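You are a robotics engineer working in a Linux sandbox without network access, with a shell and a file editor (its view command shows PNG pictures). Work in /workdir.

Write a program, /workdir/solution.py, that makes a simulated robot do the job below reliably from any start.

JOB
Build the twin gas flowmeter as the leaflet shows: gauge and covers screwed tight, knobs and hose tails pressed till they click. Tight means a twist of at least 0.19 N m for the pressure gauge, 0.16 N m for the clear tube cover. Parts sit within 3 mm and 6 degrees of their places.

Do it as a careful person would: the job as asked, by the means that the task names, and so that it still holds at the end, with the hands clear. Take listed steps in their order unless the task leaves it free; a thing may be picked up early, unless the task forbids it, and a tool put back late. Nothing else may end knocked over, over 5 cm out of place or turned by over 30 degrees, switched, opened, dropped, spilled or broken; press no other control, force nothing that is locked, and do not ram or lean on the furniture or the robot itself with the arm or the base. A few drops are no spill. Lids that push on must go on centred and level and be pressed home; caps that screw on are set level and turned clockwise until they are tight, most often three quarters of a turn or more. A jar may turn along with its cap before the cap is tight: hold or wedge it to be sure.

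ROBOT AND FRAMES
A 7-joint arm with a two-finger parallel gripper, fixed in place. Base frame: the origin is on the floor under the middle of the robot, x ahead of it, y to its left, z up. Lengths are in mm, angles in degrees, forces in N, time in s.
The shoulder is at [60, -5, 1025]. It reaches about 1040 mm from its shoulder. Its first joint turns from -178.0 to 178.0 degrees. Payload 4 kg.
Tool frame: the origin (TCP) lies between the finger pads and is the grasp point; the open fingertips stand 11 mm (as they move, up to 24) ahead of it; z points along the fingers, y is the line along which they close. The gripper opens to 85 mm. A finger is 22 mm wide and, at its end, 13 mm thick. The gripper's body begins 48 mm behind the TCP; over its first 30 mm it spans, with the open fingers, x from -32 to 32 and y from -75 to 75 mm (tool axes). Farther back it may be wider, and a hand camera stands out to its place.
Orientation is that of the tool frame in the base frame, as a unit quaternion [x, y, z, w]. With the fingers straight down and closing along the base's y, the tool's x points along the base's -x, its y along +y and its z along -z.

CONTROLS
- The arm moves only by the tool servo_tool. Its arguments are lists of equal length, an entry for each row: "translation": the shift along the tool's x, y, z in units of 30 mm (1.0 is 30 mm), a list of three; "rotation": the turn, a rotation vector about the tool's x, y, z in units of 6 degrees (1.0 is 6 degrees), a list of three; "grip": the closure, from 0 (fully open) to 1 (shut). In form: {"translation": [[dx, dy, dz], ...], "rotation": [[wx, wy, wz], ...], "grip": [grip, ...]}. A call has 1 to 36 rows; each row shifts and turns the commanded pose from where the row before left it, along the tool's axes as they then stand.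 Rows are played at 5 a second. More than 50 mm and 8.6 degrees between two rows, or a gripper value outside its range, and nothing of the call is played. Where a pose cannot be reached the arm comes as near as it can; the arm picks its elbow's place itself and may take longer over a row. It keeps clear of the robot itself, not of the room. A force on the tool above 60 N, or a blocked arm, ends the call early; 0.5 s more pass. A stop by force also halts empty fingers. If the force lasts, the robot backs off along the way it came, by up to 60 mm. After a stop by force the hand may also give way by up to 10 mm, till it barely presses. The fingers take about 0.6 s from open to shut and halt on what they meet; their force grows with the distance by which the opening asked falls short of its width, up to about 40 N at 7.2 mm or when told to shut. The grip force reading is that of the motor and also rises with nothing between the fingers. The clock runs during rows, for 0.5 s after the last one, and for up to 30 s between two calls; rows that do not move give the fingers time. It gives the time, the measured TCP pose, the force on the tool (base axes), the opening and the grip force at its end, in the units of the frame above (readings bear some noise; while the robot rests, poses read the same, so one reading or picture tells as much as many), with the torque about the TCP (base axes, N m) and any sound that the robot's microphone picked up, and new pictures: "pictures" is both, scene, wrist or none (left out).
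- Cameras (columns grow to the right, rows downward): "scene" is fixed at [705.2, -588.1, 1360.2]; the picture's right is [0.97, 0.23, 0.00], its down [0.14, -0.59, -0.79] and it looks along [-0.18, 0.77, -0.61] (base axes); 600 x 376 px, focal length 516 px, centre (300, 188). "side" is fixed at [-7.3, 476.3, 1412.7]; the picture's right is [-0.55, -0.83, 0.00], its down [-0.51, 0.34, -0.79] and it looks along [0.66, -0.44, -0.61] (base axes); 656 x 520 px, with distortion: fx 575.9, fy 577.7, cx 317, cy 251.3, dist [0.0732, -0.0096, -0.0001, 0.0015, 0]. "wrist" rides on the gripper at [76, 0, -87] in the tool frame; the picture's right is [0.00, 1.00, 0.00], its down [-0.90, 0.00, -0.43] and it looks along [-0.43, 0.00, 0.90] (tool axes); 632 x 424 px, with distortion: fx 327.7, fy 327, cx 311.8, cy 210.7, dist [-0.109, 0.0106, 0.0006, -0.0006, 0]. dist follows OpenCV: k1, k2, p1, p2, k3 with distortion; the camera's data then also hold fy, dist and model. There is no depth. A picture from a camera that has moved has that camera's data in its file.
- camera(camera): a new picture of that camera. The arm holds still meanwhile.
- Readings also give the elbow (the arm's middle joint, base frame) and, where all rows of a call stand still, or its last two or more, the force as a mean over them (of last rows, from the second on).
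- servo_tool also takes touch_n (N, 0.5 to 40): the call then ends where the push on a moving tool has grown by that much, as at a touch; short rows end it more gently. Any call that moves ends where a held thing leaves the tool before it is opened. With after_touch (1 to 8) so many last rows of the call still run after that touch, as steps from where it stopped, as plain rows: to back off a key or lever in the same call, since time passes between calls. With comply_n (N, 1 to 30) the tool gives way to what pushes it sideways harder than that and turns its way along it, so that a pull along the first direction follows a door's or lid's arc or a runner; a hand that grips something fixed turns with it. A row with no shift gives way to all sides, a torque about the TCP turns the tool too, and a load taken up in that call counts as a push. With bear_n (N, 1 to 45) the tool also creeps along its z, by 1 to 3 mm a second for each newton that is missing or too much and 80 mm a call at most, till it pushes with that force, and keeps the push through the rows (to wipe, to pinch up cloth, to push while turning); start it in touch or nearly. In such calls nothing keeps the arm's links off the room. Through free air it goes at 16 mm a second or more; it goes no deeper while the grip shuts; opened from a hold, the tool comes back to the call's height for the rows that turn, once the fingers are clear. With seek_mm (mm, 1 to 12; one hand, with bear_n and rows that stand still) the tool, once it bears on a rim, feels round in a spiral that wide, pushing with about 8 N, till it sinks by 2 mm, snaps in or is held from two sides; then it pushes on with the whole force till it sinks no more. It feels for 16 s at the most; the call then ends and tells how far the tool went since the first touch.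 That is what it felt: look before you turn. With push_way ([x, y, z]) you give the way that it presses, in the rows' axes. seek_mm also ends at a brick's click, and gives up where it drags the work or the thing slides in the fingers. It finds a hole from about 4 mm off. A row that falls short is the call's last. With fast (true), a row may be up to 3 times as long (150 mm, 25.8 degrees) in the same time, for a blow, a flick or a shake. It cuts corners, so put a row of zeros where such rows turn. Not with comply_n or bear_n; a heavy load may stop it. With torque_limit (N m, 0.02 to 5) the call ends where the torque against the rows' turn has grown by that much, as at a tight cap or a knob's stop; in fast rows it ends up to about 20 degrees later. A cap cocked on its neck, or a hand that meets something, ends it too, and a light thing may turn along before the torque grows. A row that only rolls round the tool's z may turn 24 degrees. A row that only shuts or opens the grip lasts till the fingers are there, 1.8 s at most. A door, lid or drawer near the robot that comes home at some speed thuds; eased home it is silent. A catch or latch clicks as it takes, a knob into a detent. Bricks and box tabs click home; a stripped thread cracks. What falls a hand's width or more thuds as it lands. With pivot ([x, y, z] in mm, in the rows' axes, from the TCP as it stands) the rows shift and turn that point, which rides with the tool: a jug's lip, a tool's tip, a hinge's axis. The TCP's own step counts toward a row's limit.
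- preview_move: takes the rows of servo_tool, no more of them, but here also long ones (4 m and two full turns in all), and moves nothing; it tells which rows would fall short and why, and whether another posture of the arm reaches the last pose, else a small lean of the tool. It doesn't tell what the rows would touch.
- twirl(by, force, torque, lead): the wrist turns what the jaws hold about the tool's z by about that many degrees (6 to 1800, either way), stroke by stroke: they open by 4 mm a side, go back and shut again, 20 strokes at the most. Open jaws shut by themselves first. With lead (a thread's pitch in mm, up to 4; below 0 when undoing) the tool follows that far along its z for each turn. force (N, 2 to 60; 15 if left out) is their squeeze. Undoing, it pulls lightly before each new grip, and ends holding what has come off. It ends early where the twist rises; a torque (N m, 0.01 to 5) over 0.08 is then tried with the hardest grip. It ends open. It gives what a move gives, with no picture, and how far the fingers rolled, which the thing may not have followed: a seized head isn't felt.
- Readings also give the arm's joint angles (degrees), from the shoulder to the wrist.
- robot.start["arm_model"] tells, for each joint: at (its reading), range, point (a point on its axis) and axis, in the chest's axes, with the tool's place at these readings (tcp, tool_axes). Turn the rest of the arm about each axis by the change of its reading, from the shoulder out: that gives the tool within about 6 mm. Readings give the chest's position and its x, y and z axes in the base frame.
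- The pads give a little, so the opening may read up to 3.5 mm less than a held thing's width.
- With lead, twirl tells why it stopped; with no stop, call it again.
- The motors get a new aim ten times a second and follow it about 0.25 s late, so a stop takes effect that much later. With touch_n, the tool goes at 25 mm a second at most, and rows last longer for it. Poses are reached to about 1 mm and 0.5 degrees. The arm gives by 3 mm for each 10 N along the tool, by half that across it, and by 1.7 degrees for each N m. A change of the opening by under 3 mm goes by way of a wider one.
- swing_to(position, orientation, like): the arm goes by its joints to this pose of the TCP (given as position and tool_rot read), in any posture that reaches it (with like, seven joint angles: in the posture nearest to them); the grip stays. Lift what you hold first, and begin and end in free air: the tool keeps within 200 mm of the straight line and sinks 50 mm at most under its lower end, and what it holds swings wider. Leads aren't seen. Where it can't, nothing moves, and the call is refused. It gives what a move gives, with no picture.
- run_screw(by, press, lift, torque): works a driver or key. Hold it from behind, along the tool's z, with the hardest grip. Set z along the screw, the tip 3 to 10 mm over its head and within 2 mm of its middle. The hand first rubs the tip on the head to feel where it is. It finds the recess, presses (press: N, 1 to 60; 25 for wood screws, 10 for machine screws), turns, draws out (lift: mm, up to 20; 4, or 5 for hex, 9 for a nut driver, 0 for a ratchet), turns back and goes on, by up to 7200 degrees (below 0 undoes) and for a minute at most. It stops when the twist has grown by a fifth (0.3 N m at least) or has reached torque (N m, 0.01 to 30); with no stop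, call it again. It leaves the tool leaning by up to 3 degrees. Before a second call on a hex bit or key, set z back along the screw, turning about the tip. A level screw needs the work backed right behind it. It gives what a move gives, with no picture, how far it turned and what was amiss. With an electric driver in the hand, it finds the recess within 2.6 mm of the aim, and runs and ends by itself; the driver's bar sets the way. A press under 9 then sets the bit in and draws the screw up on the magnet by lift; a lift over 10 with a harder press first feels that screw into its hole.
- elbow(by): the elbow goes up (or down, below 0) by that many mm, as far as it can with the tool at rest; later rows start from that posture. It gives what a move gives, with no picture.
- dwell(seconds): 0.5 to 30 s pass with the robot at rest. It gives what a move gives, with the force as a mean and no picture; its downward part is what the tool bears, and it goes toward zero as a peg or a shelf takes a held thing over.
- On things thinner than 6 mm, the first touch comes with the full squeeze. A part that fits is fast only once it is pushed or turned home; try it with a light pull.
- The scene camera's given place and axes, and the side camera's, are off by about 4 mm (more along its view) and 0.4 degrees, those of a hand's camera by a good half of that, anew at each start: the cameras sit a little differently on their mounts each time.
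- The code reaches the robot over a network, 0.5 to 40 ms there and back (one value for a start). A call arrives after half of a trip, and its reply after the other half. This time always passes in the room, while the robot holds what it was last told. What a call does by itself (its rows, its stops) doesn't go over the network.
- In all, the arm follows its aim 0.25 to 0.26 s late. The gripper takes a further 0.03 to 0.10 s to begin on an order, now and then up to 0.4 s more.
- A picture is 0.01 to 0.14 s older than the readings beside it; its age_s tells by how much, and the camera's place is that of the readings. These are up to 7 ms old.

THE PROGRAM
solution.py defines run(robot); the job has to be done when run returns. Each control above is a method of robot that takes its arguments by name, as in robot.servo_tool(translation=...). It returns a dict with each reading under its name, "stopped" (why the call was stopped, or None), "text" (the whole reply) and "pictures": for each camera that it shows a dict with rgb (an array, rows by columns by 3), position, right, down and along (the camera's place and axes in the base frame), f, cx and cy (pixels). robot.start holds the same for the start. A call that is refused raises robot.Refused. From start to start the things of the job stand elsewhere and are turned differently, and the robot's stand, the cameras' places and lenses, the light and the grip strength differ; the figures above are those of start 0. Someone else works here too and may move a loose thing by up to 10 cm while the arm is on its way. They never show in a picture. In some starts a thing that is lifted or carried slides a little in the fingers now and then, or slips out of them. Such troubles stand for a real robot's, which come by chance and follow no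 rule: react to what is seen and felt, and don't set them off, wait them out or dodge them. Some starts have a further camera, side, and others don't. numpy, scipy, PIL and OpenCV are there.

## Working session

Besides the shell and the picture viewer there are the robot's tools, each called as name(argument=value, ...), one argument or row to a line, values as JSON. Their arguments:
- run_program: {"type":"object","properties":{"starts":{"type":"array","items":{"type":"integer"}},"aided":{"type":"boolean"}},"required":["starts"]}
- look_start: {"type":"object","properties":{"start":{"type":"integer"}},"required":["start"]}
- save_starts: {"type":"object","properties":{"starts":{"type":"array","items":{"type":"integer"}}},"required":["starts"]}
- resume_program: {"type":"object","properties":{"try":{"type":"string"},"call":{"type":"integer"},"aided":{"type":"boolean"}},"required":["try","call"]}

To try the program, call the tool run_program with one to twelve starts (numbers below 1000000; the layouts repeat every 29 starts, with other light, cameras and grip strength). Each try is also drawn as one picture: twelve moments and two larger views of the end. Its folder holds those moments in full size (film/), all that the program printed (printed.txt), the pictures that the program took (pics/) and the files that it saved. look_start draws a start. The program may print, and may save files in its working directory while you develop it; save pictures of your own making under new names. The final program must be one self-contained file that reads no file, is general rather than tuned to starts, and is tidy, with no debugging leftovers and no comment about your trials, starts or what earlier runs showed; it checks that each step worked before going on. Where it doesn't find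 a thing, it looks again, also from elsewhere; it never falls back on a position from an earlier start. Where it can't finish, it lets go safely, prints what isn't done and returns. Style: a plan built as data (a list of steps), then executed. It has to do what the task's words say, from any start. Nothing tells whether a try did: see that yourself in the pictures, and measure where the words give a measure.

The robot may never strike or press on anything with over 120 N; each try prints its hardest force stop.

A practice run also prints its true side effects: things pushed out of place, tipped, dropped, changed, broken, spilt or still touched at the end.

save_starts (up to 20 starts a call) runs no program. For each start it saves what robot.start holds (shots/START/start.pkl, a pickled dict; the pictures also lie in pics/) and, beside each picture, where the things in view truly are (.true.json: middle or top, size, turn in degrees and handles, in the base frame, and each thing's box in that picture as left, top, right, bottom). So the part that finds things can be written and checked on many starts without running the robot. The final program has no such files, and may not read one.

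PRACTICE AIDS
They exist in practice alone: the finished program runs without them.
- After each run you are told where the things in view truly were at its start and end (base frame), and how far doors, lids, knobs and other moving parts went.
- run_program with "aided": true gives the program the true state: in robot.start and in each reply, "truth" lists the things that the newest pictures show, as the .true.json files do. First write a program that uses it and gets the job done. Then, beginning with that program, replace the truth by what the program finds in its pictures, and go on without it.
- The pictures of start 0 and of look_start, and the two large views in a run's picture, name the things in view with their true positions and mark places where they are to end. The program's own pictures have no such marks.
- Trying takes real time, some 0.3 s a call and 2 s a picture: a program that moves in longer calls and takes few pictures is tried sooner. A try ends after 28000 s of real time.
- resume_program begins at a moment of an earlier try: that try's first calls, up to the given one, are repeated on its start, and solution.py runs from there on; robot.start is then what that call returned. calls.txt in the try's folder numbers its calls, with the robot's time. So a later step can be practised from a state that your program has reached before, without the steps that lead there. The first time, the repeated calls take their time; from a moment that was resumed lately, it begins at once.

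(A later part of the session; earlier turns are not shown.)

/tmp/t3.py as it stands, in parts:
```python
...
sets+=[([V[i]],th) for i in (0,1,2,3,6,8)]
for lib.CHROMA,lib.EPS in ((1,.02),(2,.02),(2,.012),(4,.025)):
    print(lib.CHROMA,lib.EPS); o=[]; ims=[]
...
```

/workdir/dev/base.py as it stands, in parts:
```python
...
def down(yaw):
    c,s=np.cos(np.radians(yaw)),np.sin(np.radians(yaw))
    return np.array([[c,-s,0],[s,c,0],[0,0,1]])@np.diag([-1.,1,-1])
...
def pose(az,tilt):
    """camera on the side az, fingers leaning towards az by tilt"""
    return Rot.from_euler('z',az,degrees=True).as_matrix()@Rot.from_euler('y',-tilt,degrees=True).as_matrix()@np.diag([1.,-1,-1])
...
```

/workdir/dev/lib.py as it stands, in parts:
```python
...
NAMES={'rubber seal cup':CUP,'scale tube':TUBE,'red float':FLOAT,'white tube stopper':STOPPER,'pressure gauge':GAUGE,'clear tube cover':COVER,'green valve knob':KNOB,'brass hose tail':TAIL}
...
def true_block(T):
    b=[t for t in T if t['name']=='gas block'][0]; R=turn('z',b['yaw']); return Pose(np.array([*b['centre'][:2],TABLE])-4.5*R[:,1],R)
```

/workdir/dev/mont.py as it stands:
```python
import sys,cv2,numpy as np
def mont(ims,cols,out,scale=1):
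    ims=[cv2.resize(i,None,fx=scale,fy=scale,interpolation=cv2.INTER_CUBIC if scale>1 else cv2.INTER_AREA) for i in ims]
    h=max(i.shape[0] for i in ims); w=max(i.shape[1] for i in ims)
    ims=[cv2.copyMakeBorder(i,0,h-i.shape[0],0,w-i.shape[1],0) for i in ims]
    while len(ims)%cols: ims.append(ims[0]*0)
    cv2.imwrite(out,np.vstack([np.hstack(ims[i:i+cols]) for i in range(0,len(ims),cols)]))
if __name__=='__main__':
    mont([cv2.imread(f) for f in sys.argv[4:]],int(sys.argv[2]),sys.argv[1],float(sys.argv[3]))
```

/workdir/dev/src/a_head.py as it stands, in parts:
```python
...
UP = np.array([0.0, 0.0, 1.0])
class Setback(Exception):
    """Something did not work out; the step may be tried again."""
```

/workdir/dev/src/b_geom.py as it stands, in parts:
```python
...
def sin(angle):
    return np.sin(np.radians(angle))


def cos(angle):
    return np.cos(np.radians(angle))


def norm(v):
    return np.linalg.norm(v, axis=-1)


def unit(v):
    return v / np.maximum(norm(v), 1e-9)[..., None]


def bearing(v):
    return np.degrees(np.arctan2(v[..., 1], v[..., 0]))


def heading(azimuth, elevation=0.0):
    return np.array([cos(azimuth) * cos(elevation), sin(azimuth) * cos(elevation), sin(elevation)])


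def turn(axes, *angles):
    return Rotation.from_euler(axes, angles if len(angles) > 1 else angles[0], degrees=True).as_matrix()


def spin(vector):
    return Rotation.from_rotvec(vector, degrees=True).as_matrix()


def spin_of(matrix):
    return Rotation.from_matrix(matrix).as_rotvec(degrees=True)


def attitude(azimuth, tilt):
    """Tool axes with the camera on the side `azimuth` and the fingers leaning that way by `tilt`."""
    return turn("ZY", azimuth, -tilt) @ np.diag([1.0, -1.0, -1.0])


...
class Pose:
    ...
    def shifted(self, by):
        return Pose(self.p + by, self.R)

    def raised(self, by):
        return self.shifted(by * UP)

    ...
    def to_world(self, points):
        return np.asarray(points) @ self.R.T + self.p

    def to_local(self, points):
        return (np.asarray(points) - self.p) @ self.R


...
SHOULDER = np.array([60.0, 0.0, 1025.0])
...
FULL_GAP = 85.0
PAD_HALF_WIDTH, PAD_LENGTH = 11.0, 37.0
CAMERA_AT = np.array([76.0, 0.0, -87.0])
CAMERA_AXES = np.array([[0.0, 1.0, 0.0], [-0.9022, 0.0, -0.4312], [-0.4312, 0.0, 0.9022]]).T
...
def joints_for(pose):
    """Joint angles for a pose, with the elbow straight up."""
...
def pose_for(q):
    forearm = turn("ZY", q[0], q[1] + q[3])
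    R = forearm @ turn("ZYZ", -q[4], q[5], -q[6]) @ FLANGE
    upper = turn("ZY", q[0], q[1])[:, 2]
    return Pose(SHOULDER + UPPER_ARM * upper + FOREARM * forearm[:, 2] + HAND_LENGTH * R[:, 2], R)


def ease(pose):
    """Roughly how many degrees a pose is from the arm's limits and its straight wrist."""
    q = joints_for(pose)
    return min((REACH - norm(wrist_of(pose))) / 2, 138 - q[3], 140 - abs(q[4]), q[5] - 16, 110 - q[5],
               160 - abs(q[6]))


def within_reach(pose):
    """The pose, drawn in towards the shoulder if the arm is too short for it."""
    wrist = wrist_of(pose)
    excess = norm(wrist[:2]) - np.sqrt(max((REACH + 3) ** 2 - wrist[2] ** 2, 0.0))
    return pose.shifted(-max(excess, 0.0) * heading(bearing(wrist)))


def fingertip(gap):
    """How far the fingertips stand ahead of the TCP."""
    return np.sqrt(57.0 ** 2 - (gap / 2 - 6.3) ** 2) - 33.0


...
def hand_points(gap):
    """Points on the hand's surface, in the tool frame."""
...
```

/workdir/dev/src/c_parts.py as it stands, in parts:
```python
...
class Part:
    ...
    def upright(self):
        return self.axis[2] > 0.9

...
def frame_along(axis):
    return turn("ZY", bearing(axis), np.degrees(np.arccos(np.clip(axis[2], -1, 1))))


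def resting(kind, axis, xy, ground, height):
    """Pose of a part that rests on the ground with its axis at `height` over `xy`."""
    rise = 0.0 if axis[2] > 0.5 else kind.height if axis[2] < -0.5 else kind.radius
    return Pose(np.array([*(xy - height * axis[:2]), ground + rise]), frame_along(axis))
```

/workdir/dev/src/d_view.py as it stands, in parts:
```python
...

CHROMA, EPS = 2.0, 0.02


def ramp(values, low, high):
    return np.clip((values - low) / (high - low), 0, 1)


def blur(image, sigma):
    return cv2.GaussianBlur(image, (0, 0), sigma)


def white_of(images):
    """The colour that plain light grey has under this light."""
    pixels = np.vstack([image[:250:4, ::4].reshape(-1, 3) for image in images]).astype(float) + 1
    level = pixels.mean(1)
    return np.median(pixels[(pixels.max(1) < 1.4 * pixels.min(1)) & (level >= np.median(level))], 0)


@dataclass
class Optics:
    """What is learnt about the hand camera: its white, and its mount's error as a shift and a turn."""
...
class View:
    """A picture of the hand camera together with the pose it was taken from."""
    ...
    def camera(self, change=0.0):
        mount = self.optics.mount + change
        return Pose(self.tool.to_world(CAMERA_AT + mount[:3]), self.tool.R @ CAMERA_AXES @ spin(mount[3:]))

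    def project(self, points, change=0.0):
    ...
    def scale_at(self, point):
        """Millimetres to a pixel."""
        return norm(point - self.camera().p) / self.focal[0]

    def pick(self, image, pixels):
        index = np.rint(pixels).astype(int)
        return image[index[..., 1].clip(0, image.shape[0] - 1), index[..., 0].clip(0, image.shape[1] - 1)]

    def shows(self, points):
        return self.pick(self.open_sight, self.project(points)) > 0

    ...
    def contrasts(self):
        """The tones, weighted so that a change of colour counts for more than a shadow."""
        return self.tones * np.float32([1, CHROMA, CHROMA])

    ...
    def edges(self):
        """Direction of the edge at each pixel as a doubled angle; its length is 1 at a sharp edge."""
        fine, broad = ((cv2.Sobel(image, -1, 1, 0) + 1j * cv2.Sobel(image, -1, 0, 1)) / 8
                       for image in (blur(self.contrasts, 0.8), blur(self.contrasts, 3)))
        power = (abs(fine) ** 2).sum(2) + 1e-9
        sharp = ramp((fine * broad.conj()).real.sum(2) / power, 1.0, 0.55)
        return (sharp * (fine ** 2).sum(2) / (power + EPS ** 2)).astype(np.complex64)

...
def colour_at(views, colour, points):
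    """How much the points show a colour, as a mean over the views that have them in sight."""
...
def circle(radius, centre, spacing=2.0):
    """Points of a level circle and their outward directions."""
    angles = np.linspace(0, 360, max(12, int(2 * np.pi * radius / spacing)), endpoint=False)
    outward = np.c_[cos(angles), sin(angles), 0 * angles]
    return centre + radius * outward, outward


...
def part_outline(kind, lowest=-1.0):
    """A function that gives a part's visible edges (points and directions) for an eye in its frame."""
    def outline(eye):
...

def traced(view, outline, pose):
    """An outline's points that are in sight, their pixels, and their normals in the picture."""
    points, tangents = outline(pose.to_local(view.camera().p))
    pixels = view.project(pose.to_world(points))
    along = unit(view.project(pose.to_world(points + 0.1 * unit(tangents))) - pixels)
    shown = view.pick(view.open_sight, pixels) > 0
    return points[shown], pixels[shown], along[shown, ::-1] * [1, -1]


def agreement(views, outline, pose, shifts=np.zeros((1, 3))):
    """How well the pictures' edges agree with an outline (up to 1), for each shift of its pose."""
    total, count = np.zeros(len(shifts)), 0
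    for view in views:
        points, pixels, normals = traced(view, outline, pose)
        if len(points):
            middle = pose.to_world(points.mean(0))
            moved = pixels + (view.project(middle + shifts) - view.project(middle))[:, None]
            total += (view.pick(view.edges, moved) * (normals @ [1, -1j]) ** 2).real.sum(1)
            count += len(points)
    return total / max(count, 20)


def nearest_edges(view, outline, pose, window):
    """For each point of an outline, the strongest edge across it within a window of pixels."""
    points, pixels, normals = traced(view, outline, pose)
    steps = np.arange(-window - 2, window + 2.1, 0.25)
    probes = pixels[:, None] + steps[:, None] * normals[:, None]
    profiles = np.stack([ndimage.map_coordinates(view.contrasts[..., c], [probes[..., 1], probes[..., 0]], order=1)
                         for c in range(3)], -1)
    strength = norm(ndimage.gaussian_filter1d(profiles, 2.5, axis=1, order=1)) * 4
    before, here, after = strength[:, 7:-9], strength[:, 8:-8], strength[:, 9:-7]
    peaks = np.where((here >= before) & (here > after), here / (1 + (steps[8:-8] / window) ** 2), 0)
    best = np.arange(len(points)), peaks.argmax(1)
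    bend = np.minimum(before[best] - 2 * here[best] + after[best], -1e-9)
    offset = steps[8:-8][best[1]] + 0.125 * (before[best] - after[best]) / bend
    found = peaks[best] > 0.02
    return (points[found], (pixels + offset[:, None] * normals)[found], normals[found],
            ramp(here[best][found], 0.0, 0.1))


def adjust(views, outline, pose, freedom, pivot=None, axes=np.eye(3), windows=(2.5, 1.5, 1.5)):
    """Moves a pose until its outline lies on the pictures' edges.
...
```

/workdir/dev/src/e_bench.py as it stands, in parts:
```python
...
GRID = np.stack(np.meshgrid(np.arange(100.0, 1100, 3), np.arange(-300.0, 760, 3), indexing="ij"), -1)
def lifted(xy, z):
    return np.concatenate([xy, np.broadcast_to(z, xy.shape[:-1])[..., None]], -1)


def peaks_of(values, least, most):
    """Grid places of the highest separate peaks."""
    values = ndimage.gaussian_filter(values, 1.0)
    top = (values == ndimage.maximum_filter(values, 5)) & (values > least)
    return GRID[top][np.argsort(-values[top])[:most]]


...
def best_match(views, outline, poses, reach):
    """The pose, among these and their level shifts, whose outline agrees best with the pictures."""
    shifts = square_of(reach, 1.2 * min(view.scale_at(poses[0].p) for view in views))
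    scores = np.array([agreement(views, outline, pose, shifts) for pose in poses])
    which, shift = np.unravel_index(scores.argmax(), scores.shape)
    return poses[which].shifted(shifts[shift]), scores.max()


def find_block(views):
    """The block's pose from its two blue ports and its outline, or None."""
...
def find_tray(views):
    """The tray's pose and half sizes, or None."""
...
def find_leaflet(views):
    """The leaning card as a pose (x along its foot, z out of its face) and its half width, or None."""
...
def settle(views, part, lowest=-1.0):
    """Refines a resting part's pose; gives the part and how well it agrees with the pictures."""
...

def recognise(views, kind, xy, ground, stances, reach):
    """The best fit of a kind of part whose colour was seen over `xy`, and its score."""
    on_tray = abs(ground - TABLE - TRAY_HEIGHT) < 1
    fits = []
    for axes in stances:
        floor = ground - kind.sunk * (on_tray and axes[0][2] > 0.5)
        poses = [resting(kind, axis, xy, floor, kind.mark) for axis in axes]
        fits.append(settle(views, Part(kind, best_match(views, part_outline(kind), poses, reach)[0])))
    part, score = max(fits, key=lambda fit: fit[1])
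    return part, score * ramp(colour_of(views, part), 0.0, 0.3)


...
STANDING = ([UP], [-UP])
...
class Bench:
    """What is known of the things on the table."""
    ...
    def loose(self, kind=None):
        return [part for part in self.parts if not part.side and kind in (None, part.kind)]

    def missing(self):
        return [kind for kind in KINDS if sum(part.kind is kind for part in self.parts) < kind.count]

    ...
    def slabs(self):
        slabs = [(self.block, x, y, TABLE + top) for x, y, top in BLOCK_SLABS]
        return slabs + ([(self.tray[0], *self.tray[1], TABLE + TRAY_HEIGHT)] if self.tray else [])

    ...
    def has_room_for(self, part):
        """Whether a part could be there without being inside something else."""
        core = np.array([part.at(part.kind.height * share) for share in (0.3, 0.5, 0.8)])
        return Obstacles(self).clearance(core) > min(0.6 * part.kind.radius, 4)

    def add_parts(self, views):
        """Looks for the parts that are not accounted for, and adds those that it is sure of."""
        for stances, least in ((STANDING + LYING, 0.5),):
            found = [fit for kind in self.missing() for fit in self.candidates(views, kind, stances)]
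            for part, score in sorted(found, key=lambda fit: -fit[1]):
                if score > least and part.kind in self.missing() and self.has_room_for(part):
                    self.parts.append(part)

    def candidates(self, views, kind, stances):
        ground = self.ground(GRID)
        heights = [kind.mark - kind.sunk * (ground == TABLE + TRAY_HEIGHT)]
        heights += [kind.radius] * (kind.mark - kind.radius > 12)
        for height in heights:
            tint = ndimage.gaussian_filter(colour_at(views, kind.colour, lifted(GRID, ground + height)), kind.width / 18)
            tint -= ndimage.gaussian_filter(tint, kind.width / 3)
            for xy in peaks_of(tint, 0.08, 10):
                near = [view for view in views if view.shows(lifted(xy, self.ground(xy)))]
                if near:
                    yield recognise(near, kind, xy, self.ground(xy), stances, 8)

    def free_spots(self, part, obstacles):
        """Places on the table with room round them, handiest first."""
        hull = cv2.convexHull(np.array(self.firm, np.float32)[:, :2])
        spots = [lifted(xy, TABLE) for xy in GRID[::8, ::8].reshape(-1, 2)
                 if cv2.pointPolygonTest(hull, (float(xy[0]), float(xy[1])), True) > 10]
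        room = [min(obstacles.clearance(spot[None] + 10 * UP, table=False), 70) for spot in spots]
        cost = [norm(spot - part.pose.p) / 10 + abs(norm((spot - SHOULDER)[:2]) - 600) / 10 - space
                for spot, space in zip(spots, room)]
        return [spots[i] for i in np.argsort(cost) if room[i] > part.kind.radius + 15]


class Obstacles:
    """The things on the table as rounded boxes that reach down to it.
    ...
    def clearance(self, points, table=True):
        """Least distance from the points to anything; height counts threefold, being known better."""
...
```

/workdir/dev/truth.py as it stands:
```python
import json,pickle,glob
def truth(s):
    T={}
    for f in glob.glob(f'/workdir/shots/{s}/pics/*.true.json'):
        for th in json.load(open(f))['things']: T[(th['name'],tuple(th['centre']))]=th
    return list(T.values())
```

View /workdir/v/a.png

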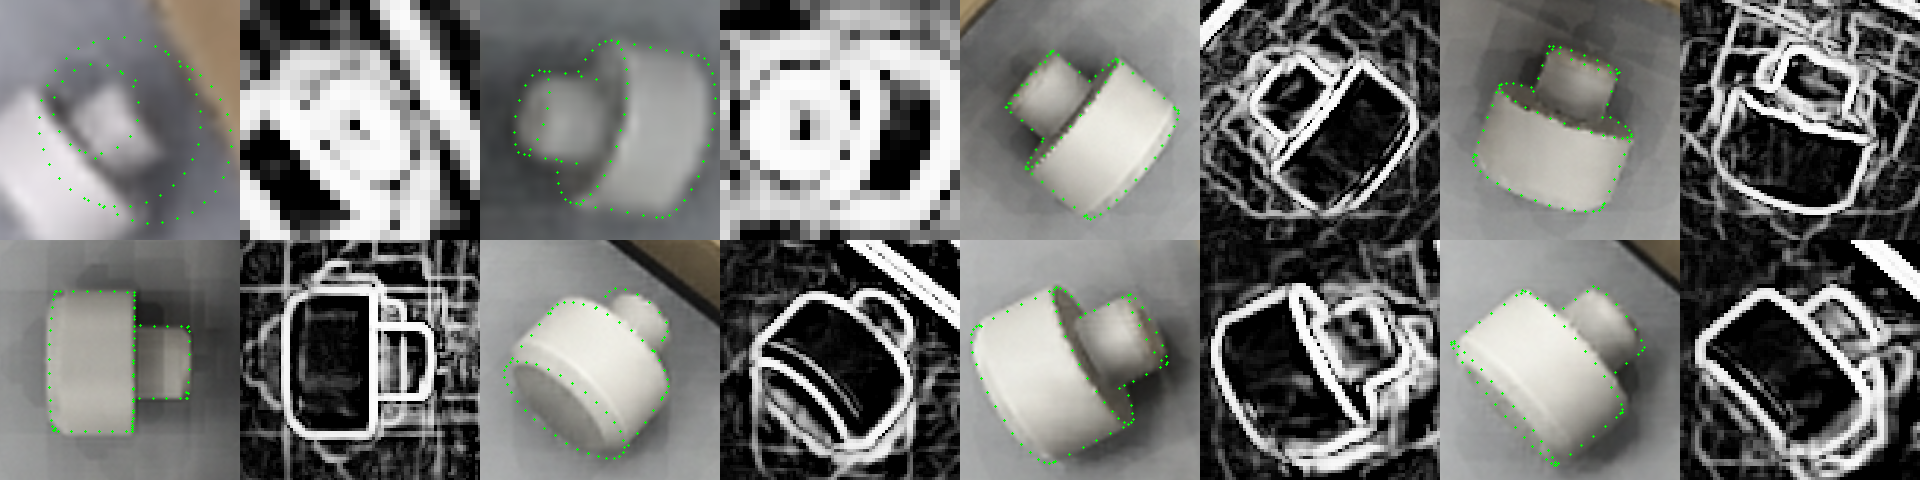

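```bash
cd /workdir/dev && python - <<'E'
s=open('src/d_view.py').read()
a=s.index('def traced'); b=s.index('def nearest_edges')
s=s[:a]+'''def traced(view, outline, pose):
    """An outline's points in sight: their pixels, their normals there, and the share of line each stands for."""
    points, tangents = outline(pose.to_local(view.camera().p))
    pixels = view.project(pose.to_world(points))
    along = (view.project(pose.to_world(points + 0.1 * unit(tangents))) - pixels) * 10
    shown = view.pick(view.open_sight, pixels) > 0
    share = np.minimum(norm(along) * view.scale_at(pose.p), 1) ** 2
    return points[shown], pixels[shown], unit(along)[shown, ::-1] * [1, -1], share[shown]


def agreement(views, outline, pose, shifts=np.zeros((1, 3))):
    """How well the pictures' edges agree with an outline (up to 1), for each shift of its pose."""
    total, count = np.zeros(len(shifts)), 0
    for view in views:
        points, pixels, normals, share = traced(view, outline, pose)
        if len(points):
            middle = pose.to_world(points.mean(0))
            moved = pixels + (view.project(middle + shifts) - view.project(middle))[:, None]
            aligned = (view.pick(view.edges, moved) * (normals @ [1, -1j]) ** 2).real
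            total += (aligned * abs(aligned)) @ share
            count += share.sum()
    return total / max(count, 15)


'''+s[b:]
s=s.replace("    points, pixels, normals = traced(view, outline, pose)\n    steps","    points, pixels, normals, share = traced(view, outline, pose)\n    steps").replace("ramp(here[best][found], 0.0, 0.1))","(share * ramp(here[best], 0.0, 0.1))[found])")
s=s.replace("            aligned = (view.pick(view.edges, moved) * (normals @ [1, -1j]) ** 2).real\n            total += (aligned * abs(aligned)) @ share","            edge = view.pick(view.edges, moved) * (normals @ [1, -1j]) ** 2\n            total += np.maximum(3 * edge.real - 2 * abs(edge), -0.3 * abs(edge)) @ share")
open('src/d_view.py','w').write(s)
E
sed -i 's/^sets+=.*/sets+=[([V[i]],th) for i in (0,1,2,3,6,8)]+[([V[0],V[3]],th),([V[1],V[8]],th)]/; s/((1,.02),(2,.02),(2,.012),(4,.025))/((2,.02),(3,.02),(3,.03),(4,.025))/' /tmp/t3.py; python /tmp/t3.py
```

```text
4 [ 0.81 -0.21  0.  ] [ 0.16 -0.06  0.07 -0.38  0.04  0.19]
5 [-0.35 -0.46  0.  ] [ 0.68  4.27  1.71 -0.1   0.15  0.  ]
7 [-0.76 -0.24  0.  ] [-0.86  0.18 -1.24 -0.12  0.11  0.08]
16 [ 0.95 -0.58  0.  ] [-2.22  1.28 -0.32 -0.17  0.19  0.09]
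2 0.02
   0: [0.5  0.3  0.18] 90: [0.13 0.15 0.3 ] 180: [0.42 0.61 0.24] 0: [0.48 0.26 0.13] 90: [0.16 0.19 0.37] 0: [0.55 0.29 0.19] 0: [0.63 0.29 0.13] 180: [0.33 0.53 0.19]
   90: [0.34 0.16 0.66] 90: [0.22 0.14 0.57] 90: [0.3  0.15 0.71] 90: [0.23 0.25 0.45] 90: [0.19 0.1  0.55] 90: [0.22 0.1  0.43] 90: [0.23 0.16 0.4 ] 90: [0.14 0.1  0.34]
3 0.02
   0: [0.54 0.34 0.19] 90: [0.15 0.17 0.37] 180: [0.44 0.63 0.24] 0: [0.51 0.3  0.15] 90: [0.17 0.2  0.39] 0: [0.59 0.33 0.19] 0: [0.65 0.31 0.16] 180: [0.36 0.56 0.19]
   90: [0.37 0.17 0.66] 90: [0.21 0.15 0.59] 90: [0.3  0.14 0.71] 90: [0.24 0.26 0.48] 90: [0.21 0.12 0.58] 90: [0.23 0.1  0.47] 90: [0.23 0.16 0.43] 90: [0.16 0.12 0.3 ]
3 0.03
   0: [0.51 0.32 0.17] 90: [0.14 0.16 0.36] 180: [0.43 0.6  0.23] 0: [0.49 0.28 0.14] 90: [0.17 0.19 0.38] 0: [0.56 0.31 0.18] 0: [0.62 0.29 0.13] 180: [0.33 0.52 0.18]
   90: [0.34 0.16 0.64] 90: [0.2  0.14 0.57] 90: [0.28 0.13 0.69] 90: [0.21 0.23 0.45] 90: [0.2  0.11 0.55] 90: [0.21 0.09 0.42] 90: [0.21 0.15 0.4 ] 90: [0.14 0.11 0.29]
4 0.025
   0: [0.56 0.37 0.14] 90: [0.17 0.18 0.38] 180: [0.46 0.62 0.26] 0: [0.55 0.31 0.15] 90: [0.18 0.21 0.39] 0: [0.61 0.34 0.18] 0: [0.66 0.32 0.13] 180: [0.36 0.57 0.19]
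   90: [0.36 0.16 0.68] 90: [0.24 0.14 0.6 ] 90: [0.29 0.14 0.69] 90: [0.24 0.24 0.48] 90: [0.23 0.12 0.58] 90: [0.24 0.07 0.47] 90: [0.23 0.15 0.44] 90: [0.15 0.12 0.3 ]
```

```bash
cd /workdir/dev && python - <<'E'
s=open('src/d_view.py').read()
s=s.replace("CHROMA, EPS = 2.0, 0.02\n\n\n","").replace("[1, CHROMA, CHROMA]","[1, 3, 3]").replace("EPS ** 2","0.022 ** 2")
open('src/d_view.py','w').write(s)
s=open('src/e_bench.py').read()
a=s.index('def recognise'); b=s.index('@dataclass\nclass Bench')
s=s[:a]+'''STANDING = ([UP],)
FALLEN = ([-UP], [heading(azimuth) for azimuth in range(0, 360, 15)])


def recognise(views, kind, xy, ground, stances, reach, height):
    """The best fit of a kind of part that has its axis at `height` over `xy`, and its score."""
    fits = []
    for axes in stances:
        if axes[0][2] < -0.5 and (kind.height > 40 or kind is FLOAT):
            continue
        sunk = kind.sunk if axes[0][2] > 0.5 and ground == TABLE + TRAY_HEIGHT else 0
        poses = [resting(kind, axis, xy, ground - sunk, height) for axis in axes]
        part, score = settle(views, Part(kind, best_match(views, part_outline(kind), poses, reach)[0]))
        fits.append((part, score * ramp(colour_of(views, part), 0.0, 0.25) - 0.04 * (not part.upright)))
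    return max(fits, key=lambda fit: fit[1])


def colour_of(views, part):
    """How much a part shows its own colour where it is thought to be."""
    kind = part.kind
    heights = (kind.mark,) if kind.height > 30 else (3, kind.mark)
    return max(colour_at(views, kind.colour, part.pose.to_world(circle(kind.width * share, z * UP)[0])).mean()
               for z in heights for share in (0.15, 0.35))


'''+s[b:]
a=s.index('    def add_parts'); b=s.index('    def free_spots')
s=s[:a]+'''    def candidates(self, views, kind, stances):
        """Fits of a kind of part wherever its colour stands out, with their scores."""
        ground = self.ground(GRID)
        heights = [kind.mark - kind.sunk * (ground == TABLE + TRAY_HEIGHT)]
        heights += [kind.radius] * (len(stances) > 1 and kind.mark - kind.radius > 12)
        obstacles = Obstacles(self)
        for height in heights:
            tint = colour_at(views, kind.colour, lifted(GRID, ground + height))
            tint = blur(tint, kind.width / 18) - blur(tint, kind.width / 3)
            spots = [lifted(xy, self.ground(xy)) for xy in peaks_of(tint, 0.08, 150)]
            for spot in [spot for spot in spots if obstacles.clearance(spot[None] + 5 * UP) > 0][:8]:
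                near = [view for view in views if view.shows(spot + kind.radius * UP)]
                if near:
                    yield recognise(near, kind, spot[:2], spot[2], stances, 8, kind.mark)

'''+s[b:]
open('src/e_bench.py','w').write(s)
E
cat > src/f_plan.py <<'E'
# ---------------------------------------------------------------- choosing grips, viewpoints and paths

LOOK_MARGIN, TRAVEL_MARGIN, FINGER_MARGIN = 12.0, 15.0, 2.5
RELEASE_PLAY = 7.0


@dataclass
class Transfer:
    """How a part is taken and where it is put."""
    pick: Pose
    place: Pose
    opening: float
    width: float
    sweep: tuple = (0, 0)   # how far the hand may turn from `place` about the part, either way


def tool_up(tilt):
    """The room's up direction in the frame of a tool that leans by `tilt`."""
    return np.array([sin(tilt), 0.0, -cos(tilt)])


def held_stretch(kind, final):
    """Where along a part the pads hold it, and its width there."""
    if final:
        return kind.band, kind.width
    radius, low, high = max(kind.body, key=lambda c: c[0] ** 2 * (c[2] - c[1]))
    return (low, high), 2 * radius


def foot_in_hand(kind, final, lean, tilts, spare):
    """Where a part's foot should be in the tool frame for the longest hold, and that hold's length.

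    The part's axis leans by `lean` in the hand. The pads stay clear of whatever the part rests on
    at each of the tool's `tilts`.
    """
    (low, high), width = held_stretch(kind, final)
    tip, axis = fingertip(width), tool_up(lean)
    middles = np.array([(x, 0, tip - depth) for x in range(-14, 15) for depth in np.arange(-6, 24, 0.5)])
    feet = middles - (low + high) / 2 * axis
    allowed = np.ones(len(feet), bool)
    for tilt in tilts:
        up = tool_up(tilt)
        lowest = min(np.array([side * PAD_HALF_WIDTH, 0, tip]) @ up for side in (1, -1))
        rest = feet @ up + min(0, kind.height * axis @ up) - kind.radius * abs(sin(lean - tilt))
        allowed &= lowest - rest >= (kind.pad_floor if final else 2.5) + spare
    line = feet[:, None] + np.arange(low + 0.25, high, 0.5)[:, None] * axis
    inside = (ramp(PAD_HALF_WIDTH - abs(line[..., 0]), 0, 4) * ramp(tip - line[..., 2], 0, 1)
              * ramp(line[..., 2] - tip + PAD_LENGTH - 8, 0, 1))
    hold = inside.sum(1) / 2 * allowed
    centring = abs((line[..., 0] * inside).sum(1) / (inside.sum(1) + 1e-9)) + abs(tip - 11 - middles[:, 2]) / 4
    best = (np.minimum(hold, 24) - 0.05 * centring).argmax()
    return feet[best], hold[best]


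def strain(pose, gap, obstacles, headroom):
    """How awkward a pose of the hand is; infinite where it is not to be had."""
    free = min(ease(pose), ease(pose.raised(headroom)))
    room = obstacles.clearance(pose.to_world(hand_points(gap))) if free > 0 else -1
    if room < FINGER_MARGIN:
        return np.inf
    return max(0, 8 - room) ** 2 / 5 + max(0, 20 - free) / 10


def round_about(point, step):
    return bearing(point - SHOULDER) + np.arange(-180, 181, step)


def holding(foot, azimuth, tilt, foot_in_tool):
    R = attitude(azimuth, tilt)
    return Pose(foot - R @ foot_in_tool, R)


def easiest(poses, gap, obstacles, headroom):
    costs = [strain(pose, gap, obstacles, headroom) + abs(joints_for(pose)[6]) / 300 for pose in poses]
    return min(costs), poses[int(np.argmin(costs))]


def ways_to_take(part):
    """Azimuths from which the hand can take a part, and how its axis then leans against the room's up."""
    if abs(part.axis[2]) > 0.9:
        return [(round_about(part.pose.p, 15), 0 if part.upright else 180)]
    slant = np.degrees(np.arccos(part.axis[2]))
    return [([bearing(part.axis)], slant), ([bearing(part.axis) + 180], -slant)]


def best_pick(part, azimuths, tilt, foot, width, obstacles):
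    poses = [holding(part.pose.p, azimuth, tilt, foot) for azimuth in azimuths]
    options = [(*easiest(poses, width + play, obstacles, 30), width + play) for play in (13, RELEASE_PLAY)]
    return min(options, key=lambda option: option[0] + (width + 13 - option[2]) / 4)


def best_sweep(seat, tilt, foot, kind, obstacles, headroom):
    """The widest turn about a screwed part that the hand is free to make, and where in it to set the part on."""
    poses = [holding(seat, azimuth, tilt, foot) for azimuth in round_about(seat, 10)]
    gap = kind.width + RELEASE_PLAY
    labels, count = ndimage.label([strain(pose, gap, obstacles, kind.travel) < 5 for pose in poses])
    if not count:
        return np.inf, None, None
    run = np.flatnonzero(labels == np.bincount(labels[labels > 0]).argmax())
    cost, place = easiest([poses[i] for i in run], gap, obstacles, headroom)
    at, span = poses.index(place), 10 * (len(run) - 1)
    return cost + 400 / min(span + 1, 200), place, (10 * (run[0] - at), 10 * (run[-1] - at))


def approach_height(kind):
    """How far above its seat a part's foot is clear of everything that is fitted before it."""
    return (STOPPER.seat[2] + STOPPER.height - kind.seat[2] if kind is COVER else kind.travel) + 14


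def plan_fitting(bench, part, side):
    """The best way to take an upright part to its seat."""
    kind, seat = part.kind, bench.seat(part.kind, side)
    at_pick, at_seat = Obstacles(bench, part, part.pose.p), Obstacles(bench, part, seat)
    headroom = approach_height(kind)
    if kind is FLOAT:
        seat, headroom = seat + (kind.travel - kind.pad_floor) * UP, 20
    best, least = None, np.inf
    for tilt, spare in product(range(0, 61, 5), (0, 3, 6)):
        foot, hold = foot_in_hand(kind, True, tilt, [tilt], spare)
        cost = tilt / 15 + 25 / max(hold, 0.1)
        if hold < 4 or cost >= least:
            continue
        if kind.twist:
            at_place, place, sweep = best_sweep(seat, tilt, foot, kind, at_seat, headroom)
        else:
            poses = [holding(seat, azimuth, tilt, foot) for azimuth in round_about(seat, 15)]
            (at_place, place), sweep = easiest(poses, kind.width + RELEASE_PLAY, at_seat, headroom), (0, 0)
        if cost + at_place < least:
            at_start, pick, opening = best_pick(part, ways_to_take(part)[0][0], tilt, foot, kind.width, at_pick)
            if cost + at_place + at_start < least:
                best, least = Transfer(pick, place, opening, kind.width, sweep), cost + at_place + at_start
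    return best


def can_be_stood_up(axis, point):
    return any(ease(Pose(point + 25 * UP, attitude(bearing(axis) + back, tilt))) > 6
               for back, tilt in ((180, 50), (180, 55), (0, -40), (0, -35)))


def plan_set_down(bench, part, lean, foot, width, slant):
    """The best pose in which to put a held part on the table, with its axis `slant` from upright."""
    obstacles, kind = Obstacles(bench, part), part.kind
    best = np.inf, None
    for spot in bench.free_spots(part, obstacles)[:60:4]:
        poses = []
        for azimuth in round_about(spot, 15):
            axis = attitude(azimuth, lean - slant) @ tool_up(lean)
            if slant == 0 or can_be_stood_up(axis, spot):
                rest = resting(kind, axis, spot[:2], TABLE, kind.height / 2)
                poses.append(holding(rest.p, azimuth, lean - slant, foot))
        if poses:
            best = min(best, easiest(poses, width + 13, obstacles, 40), key=lambda option: option[0])
        if best[0] < 1.5:
            break
    return best


def plan_turning(bench, part, slants):
    """The best way to take a part and put it down elsewhere with its axis at one of `slants` from upright."""
    kind, obstacles, options = part.kind, Obstacles(bench, part), []
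    width = held_stretch(kind, False)[1]
    for (azimuths, slant), goal, tilt in product(ways_to_take(part), slants, range(-40, 61, 5)):
        lean = tilt + slant
        after = (lean - goal + 180) % 360 - 180
        for spare in (0, 3, 6) if -42 < after < 62 else ():
            foot, hold = foot_in_hand(kind, False, lean, [tilt, after], spare)
            cost, pick, opening = best_pick(part, azimuths, tilt, foot, width, obstacles)
            cost += 25 / max(hold, 0.1) + (abs(tilt) + abs(after)) / 30
            if hold > 3 and cost < np.inf:
                options.append((cost, pick, opening, lean, foot, goal))
    best, least = None, np.inf
    for cost, pick, opening, lean, foot, goal in sorted(options, key=lambda option: option[0])[:6]:
        if cost < least - 1:
            at_place, place = plan_set_down(bench, part, lean, foot, width, goal)
            if cost + at_place < least:
                best, least = Transfer(pick, place, opening, width), cost + at_place
    return best


def viewpoint(bench, target, wish, distance, subject=None, unlike=None, slant=0.0):
    """A free pose, turned as nearly like `wish` as may be, from which the camera has `target` in plain sight.

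    The line of sight is at least `slant` from the vertical, and well away from that of the pose `unlike`.
    """
    obstacles, screens = Obstacles(bench), Obstacles(bench, subject, target)
    turns = [wish] + [attitude(azimuth, tilt) for azimuth in round_about(target, 20) for tilt in range(0, 61, 10)]
    options = product(turns, (0, 20, 45, 80, 130))
    for R, further in sorted(options, key=lambda option: norm(spin_of(wish.T @ option[0])) + option[1]):
        sight = R @ CAMERA_AXES @ unit(np.array([0, -0.1, 1]))
        pose = Pose(target - (distance + further) * sight - R @ CAMERA_AT, R)
        if (-sight[2] <= cos(slant) and (unlike is None or sight @ unlike.R @ CAMERA_AXES[:, 2] < cos(28))
                and ease(pose) > 3 and obstacles.clearance(pose.to_world(hand_points(FULL_GAP))) > LOOK_MARGIN
                and screens.clearance(target - np.arange(15, 160, 5)[:, None] * sight) > 8):
            return pose
    raise Setback("no place to look from")


def between(start, goal):
    """Poses along the joints' straight way, close enough together for one row each."""
    a, b = joints_for(start), joints_for(goal)
    count = 1 + int(max(norm(goal.p - start.p) / 25, abs(a - b).max() / 6, norm(spin_of(start.R.T @ goal.R)) / 6))
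    return [pose_for(a + (b - a) * i / count) for i in range(1, count + 1)]


def route(start, goal, obstacles, points):
    """The lowest free way up, across and down for the tool with `points` on it: its two corners, or None."""
    def room(pose):
        return obstacles.clearance(pose.to_world(points))

    def climbs(low, high):
        least = min(room(low) - 0.5, 5)
        return all(room(within_reach(low.raised(rise))) > least for rise in np.arange(10, high.p[2] - low.p[2], 10))

    for level in np.arange(min(start.p[2], goal.p[2]), TABLE + 440, 12):
        first, last = (within_reach(pose.raised(max(0, level - pose.p[2]))) for pose in (start, goal))
        if (all(room(pose) > TRAVEL_MARGIN for pose in [first, last] + between(first, last))
                and climbs(start, first) and climbs(goal, last)):
            return first, last
    return None


E
cat > src/g_arm.py <<'E'
# ---------------------------------------------------------------- moving the arm

class Arm:
    """Moves that are reckoned from the measured pose, and the latest readings."""

    def __init__(self, robot):
        self.robot, self.optics = robot, Optics()
        self.opening, self.sounds = FULL_GAP, []
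        self.read(robot.start)

    def read(self, reply):
        self.pose = Pose(np.array(reply["position"], float), Rotation.from_quat(reply["tool_rot"]).as_matrix())
        self.gap, self.joints = reply["finger_gap"], np.array(reply["joint angles"])
        self.force = np.array(reply.get("mean force", reply["contact_force"]), float)
        self.torque, self.stopped = np.array(reply["ft_torque"], float), reply.get("stopped")
        if reply.get("heard"):
            self.sounds.append(str(reply["heard"]))

    def follow(self, poses, **limits):
        """Goes through poses, one to a row; tells whether it got to the end."""
        steps = list(zip([self.pose] + poses, poses))
        for first in range(0, len(steps), 36):
            rows = steps[first:first + 36]
            self.read(self.robot.servo_tool(
                translation=[(a.to_local(b.p) / 30).tolist() for a, b in rows],
                rotation=[(spin_of(a.R.T @ b.R) / 6).tolist() for a, b in rows],
                grip=[float(np.clip(1 - self.opening / FULL_GAP, 0, 1))] * len(rows), **limits))
            if self.stopped:
                return False
        return True

    def line(self, goal, step=20.0, start=None):
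        start = start or self.pose
        about = spin_of(start.R.T @ goal.R)
        count = 1 + int(max(norm(goal.p - start.p) / step, norm(about) / 6))
        return [Pose(start.p + (goal.p - start.p) * i / count, start.R @ spin(about * i / count))
                for i in range(1, count + 1)]

    def move(self, goal, step=20.0, rest=0, **limits):
        return self.follow(self.line(goal, step) + [goal] * rest, **limits)

    def shift(self, by, step=20.0, rest=0, **limits):
        return self.move(self.pose.shifted(by), step, rest, **limits)

    def set_fingers(self, opening):
        self.opening = opening
        self.follow([self.pose] * 3)

    def glide(self, point, target, heights, touch):
        """Brings a point of the tool down on `target` by way of heights over it; False if it meets something."""
        return all(self.shift(target + height * UP - self.pose.to_world(point), 2.5, touch_n=touch)
                   for height in heights)

    def swing(self, goal):
        try:
            self.read(self.robot.swing_to(position=goal.p.tolist(), like=joints_for(goal).tolist(),
                                          orientation=Rotation.from_matrix(goal.R).as_quat().tolist()))
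        except self.robot.Refused as refusal:
            raise Setback(f"the arm finds no way ({refusal})") from refusal

    def in_posture(self):
        return abs(self.joints - joints_for(self.pose)).max() < 20

    def straighten(self):
        """Puts the elbow back on top."""
        if not self.in_posture():
            self.read(self.robot.elbow(by=150))

    def travel(self, goal, obstacles, load=np.zeros((0, 3)), opening=None):
        """Takes the hand, and the points of its load, to a free pose."""
        gaps = {round(self.gap)} | ({round(opening)} if opening else set())
        corners = route(self.pose, goal, obstacles, np.vstack([load] + [hand_points(gap) for gap in gaps]))
        if corners is None:
            raise Setback("no free way for the hand")
        first, last = corners
        arrived = norm(first.p - self.pose.p) < 1 or self.move(first)
        self.opening = opening or self.opening
        if not (arrived and self.follow(between(self.pose, last) + [last])):
            raise Setback(f"the move was cut short ({self.stopped})")
        self.straighten()
        if norm(self.pose.p - last.p) > 10 or norm(spin_of(self.pose.R.T @ last.R)) > 4 or not self.in_posture():
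            self.move(within_reach(self.pose.raised(max(0, TABLE + 340 - self.pose.p[2]))))
            self.swing(within_reach(last.raised(max(0, TABLE + 340 - last.p[2]))))
            self.move(last)
        if norm(self.pose.p - last.p) > 2.5 and norm(goal.p - last.p) > 1:
            self.move(last)
        if not self.move(goal, 15):
            raise Setback(f"the move was cut short ({self.stopped})")

    def look(self):
        picture = self.robot.camera(camera="wrist")["pictures"]["wrist"]
        return View(picture, self.pose.p, self.gap, self.optics)


E
cat > src/h_job.py <<'E'
# ---------------------------------------------------------------- the work

PITCH = 1.5
SURE, LIKELY = 0.42, 0.15       # outline scores: a part is there, or the place is worth a closer look
SURVEY = [(560, azimuth, 90, 15) for azimuth in range(-6, 80, 14)] + [(700, azimuth, 0, 30) for azimuth in (48, 28, 8)]
SECOND_SURVEY = ([(760, azimuth, 0, 30) for azimuth in range(-20, 90, 18)]
                 + [(480, azimuth, -90, 15) for azimuth in range(90, -30, -20)])


def survey_pose(radius, azimuth, side, tilt):
    R = attitude(azimuth + side, tilt)
    return Pose(lifted((SHOULDER + radius * heading(azimuth))[:2], TABLE + 430) - R @ CAMERA_AT, R)


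class Job:
    def __init__(self, robot):
        self.arm, self.bench = Arm(robot), Bench()
        self.held = None        # the part in the hand, posed in the tool frame

    # -- looking

    def sweep(self, stations):
        views = []
        for station in stations:
            pose = survey_pose(*station)
            if not views:
                self.arm.opening = FULL_GAP
                self.arm.move(within_reach(self.arm.pose.raised(max(0, pose.p[2] - self.arm.pose.p[2]))))
                self.arm.swing(pose)
            else:
                self.arm.follow(between(self.arm.pose, pose) + [pose])
                self.arm.straighten()
            views.append(self.arm.look())
        return views

    def look_at(self, target, wish, distance=165, **options):
        pose = viewpoint(self.bench, target, wish, distance, **options)
        self.arm.travel(pose, Obstacles(self.bench), opening=FULL_GAP)
        return self.arm.look()

    def survey(self, *_):
        """Finds the block, the tray, the leaflet and the parts, and learns the camera's mount on the block."""
        bench, views = self.bench, []
        for stations in (SURVEY, SECOND_SURVEY):
            views += self.sweep(stations)
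            self.arm.optics.white = white_of([view.rgb for view in views[:7]])
            bench.block, bench.leaflet = find_block(views), find_leaflet(views)
            if bench.block and bench.leaflet:
                break
        if not bench.block:
            raise Setback("the block is not in sight")
        self.calibrate(views)
        bench.tray, bench.parts = find_tray(views), []
        self.add_parts(views, STANDING)
        views += self.views_of_block()
        self.calibrate(views)
        bench.tray, bench.parts = find_tray(views), []
        self.find_missing(views)
        bench.firm = [part.pose.p for part in bench.parts] + [
            pose.to_world([sx * x, sy * y, 0]) for pose, x, y, _ in bench.slabs() for sx, sy in product((1, -1), (1, -1))]
        if bench.leaflet:
            face, half = bench.leaflet
            foot = face.p - face.R[:, 1] * (face.p[2] - TABLE) / face.R[2, 1]
            bench.firm += [foot + side * half * face.R[:, 0] for side in (1, -1)]

    def views_of_block(self):
        middle = self.bench.block.to_world([0, 0, 40])
        radial = bearing(middle - SHOULDER)
        wishes = ((100, 10, 200), (50, 10, 240), (0, 0, 200), (0, 45, 210), (-50, 10, 240), (-100, 10, 200))
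        return [self.look_at(middle, attitude(radial + side, tilt), distance) for side, tilt, distance in wishes]

    def calibrate(self, views):
        bench = self.bench
        bench.block = adjust(views, block_outline, bench.block, (5, 5, 0, 0, 0, 3, 2, 2, 2, 0.3, 0.3, 0.3),
                             windows=(5, 4, 3, 2, 1.5, 1.5))
        if agreement(views, block_outline, bench.block)[0] < 0.5:
            raise Setback("the block does not match its pictures")

    def add_parts(self, views, stances):
        """Adds the missing parts that are plain in the views, and gives the doubtful ones, best first."""
        bench, doubtful = self.bench, []
        found = [fit for kind in bench.missing() for fit in bench.candidates(views, kind, stances)]
        for part, score in sorted(found, key=lambda fit: -fit[1]):
            if score > LIKELY and part.kind in bench.missing() and bench.has_room_for(part):
                (bench.parts if score > SURE and part.kind is not STOPPER else doubtful).append(part)
        return doubtful

    def find_missing(self, views=None):
        """Accounts for every part, looking closer and from elsewhere as needed."""
        bench = self.bench
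        for stations in (SURVEY, SECOND_SURVEY):
            if not bench.missing():
                return
            views = views or self.sweep(stations)
            self.add_parts(views, STANDING)
            doubtful = self.add_parts(views, STANDING + FALLEN)
            for part in doubtful[:10]:
                if part.kind in bench.missing() and bench.has_room_for(part):
                    bench.parts.append(part)
                    if not self.study(part):
                        bench.parts.remove(part)
            views = None

    def study(self, part):
        """Tells from two sides whether a part is there and how it rests."""
        wish = attitude(bearing(part.middle - SHOULDER), 15)
        first = self.look_at(part.middle, wish, subject=part)
        views = [first, self.look_at(part.middle, wish, subject=part, unlike=first.tool)]
        xy = part.middle[:2]
        found, score = recognise(views, part.kind, xy, self.bench.ground(xy), STANDING + FALLEN, 8, part.kind.height / 2)
        part.pose = found.pose
        return score > 0.3

    def sight(self, part, wish):
        """Takes a close look at a loose part just before it is taken."""
        view = self.look_at(part.at(part.kind.mark), wish, subject=part)
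        pose, _ = best_match([view], part_outline(part.kind), [part.pose], 4)
        found, score = settle([view], Part(part.kind, pose))
        if score < 0.3 or colour_of([view], found) < 0.1:
            self.bench.parts.remove(part)
            raise Setback(f"the {part.kind.name} is no longer where it was")
        part.pose = found.pose

    # -- handling

    def load_points(self):
        return self.held.pose.to_world(np.vstack([circle(r, z * UP, 6)[0] for r, _, high in self.held.kind.body
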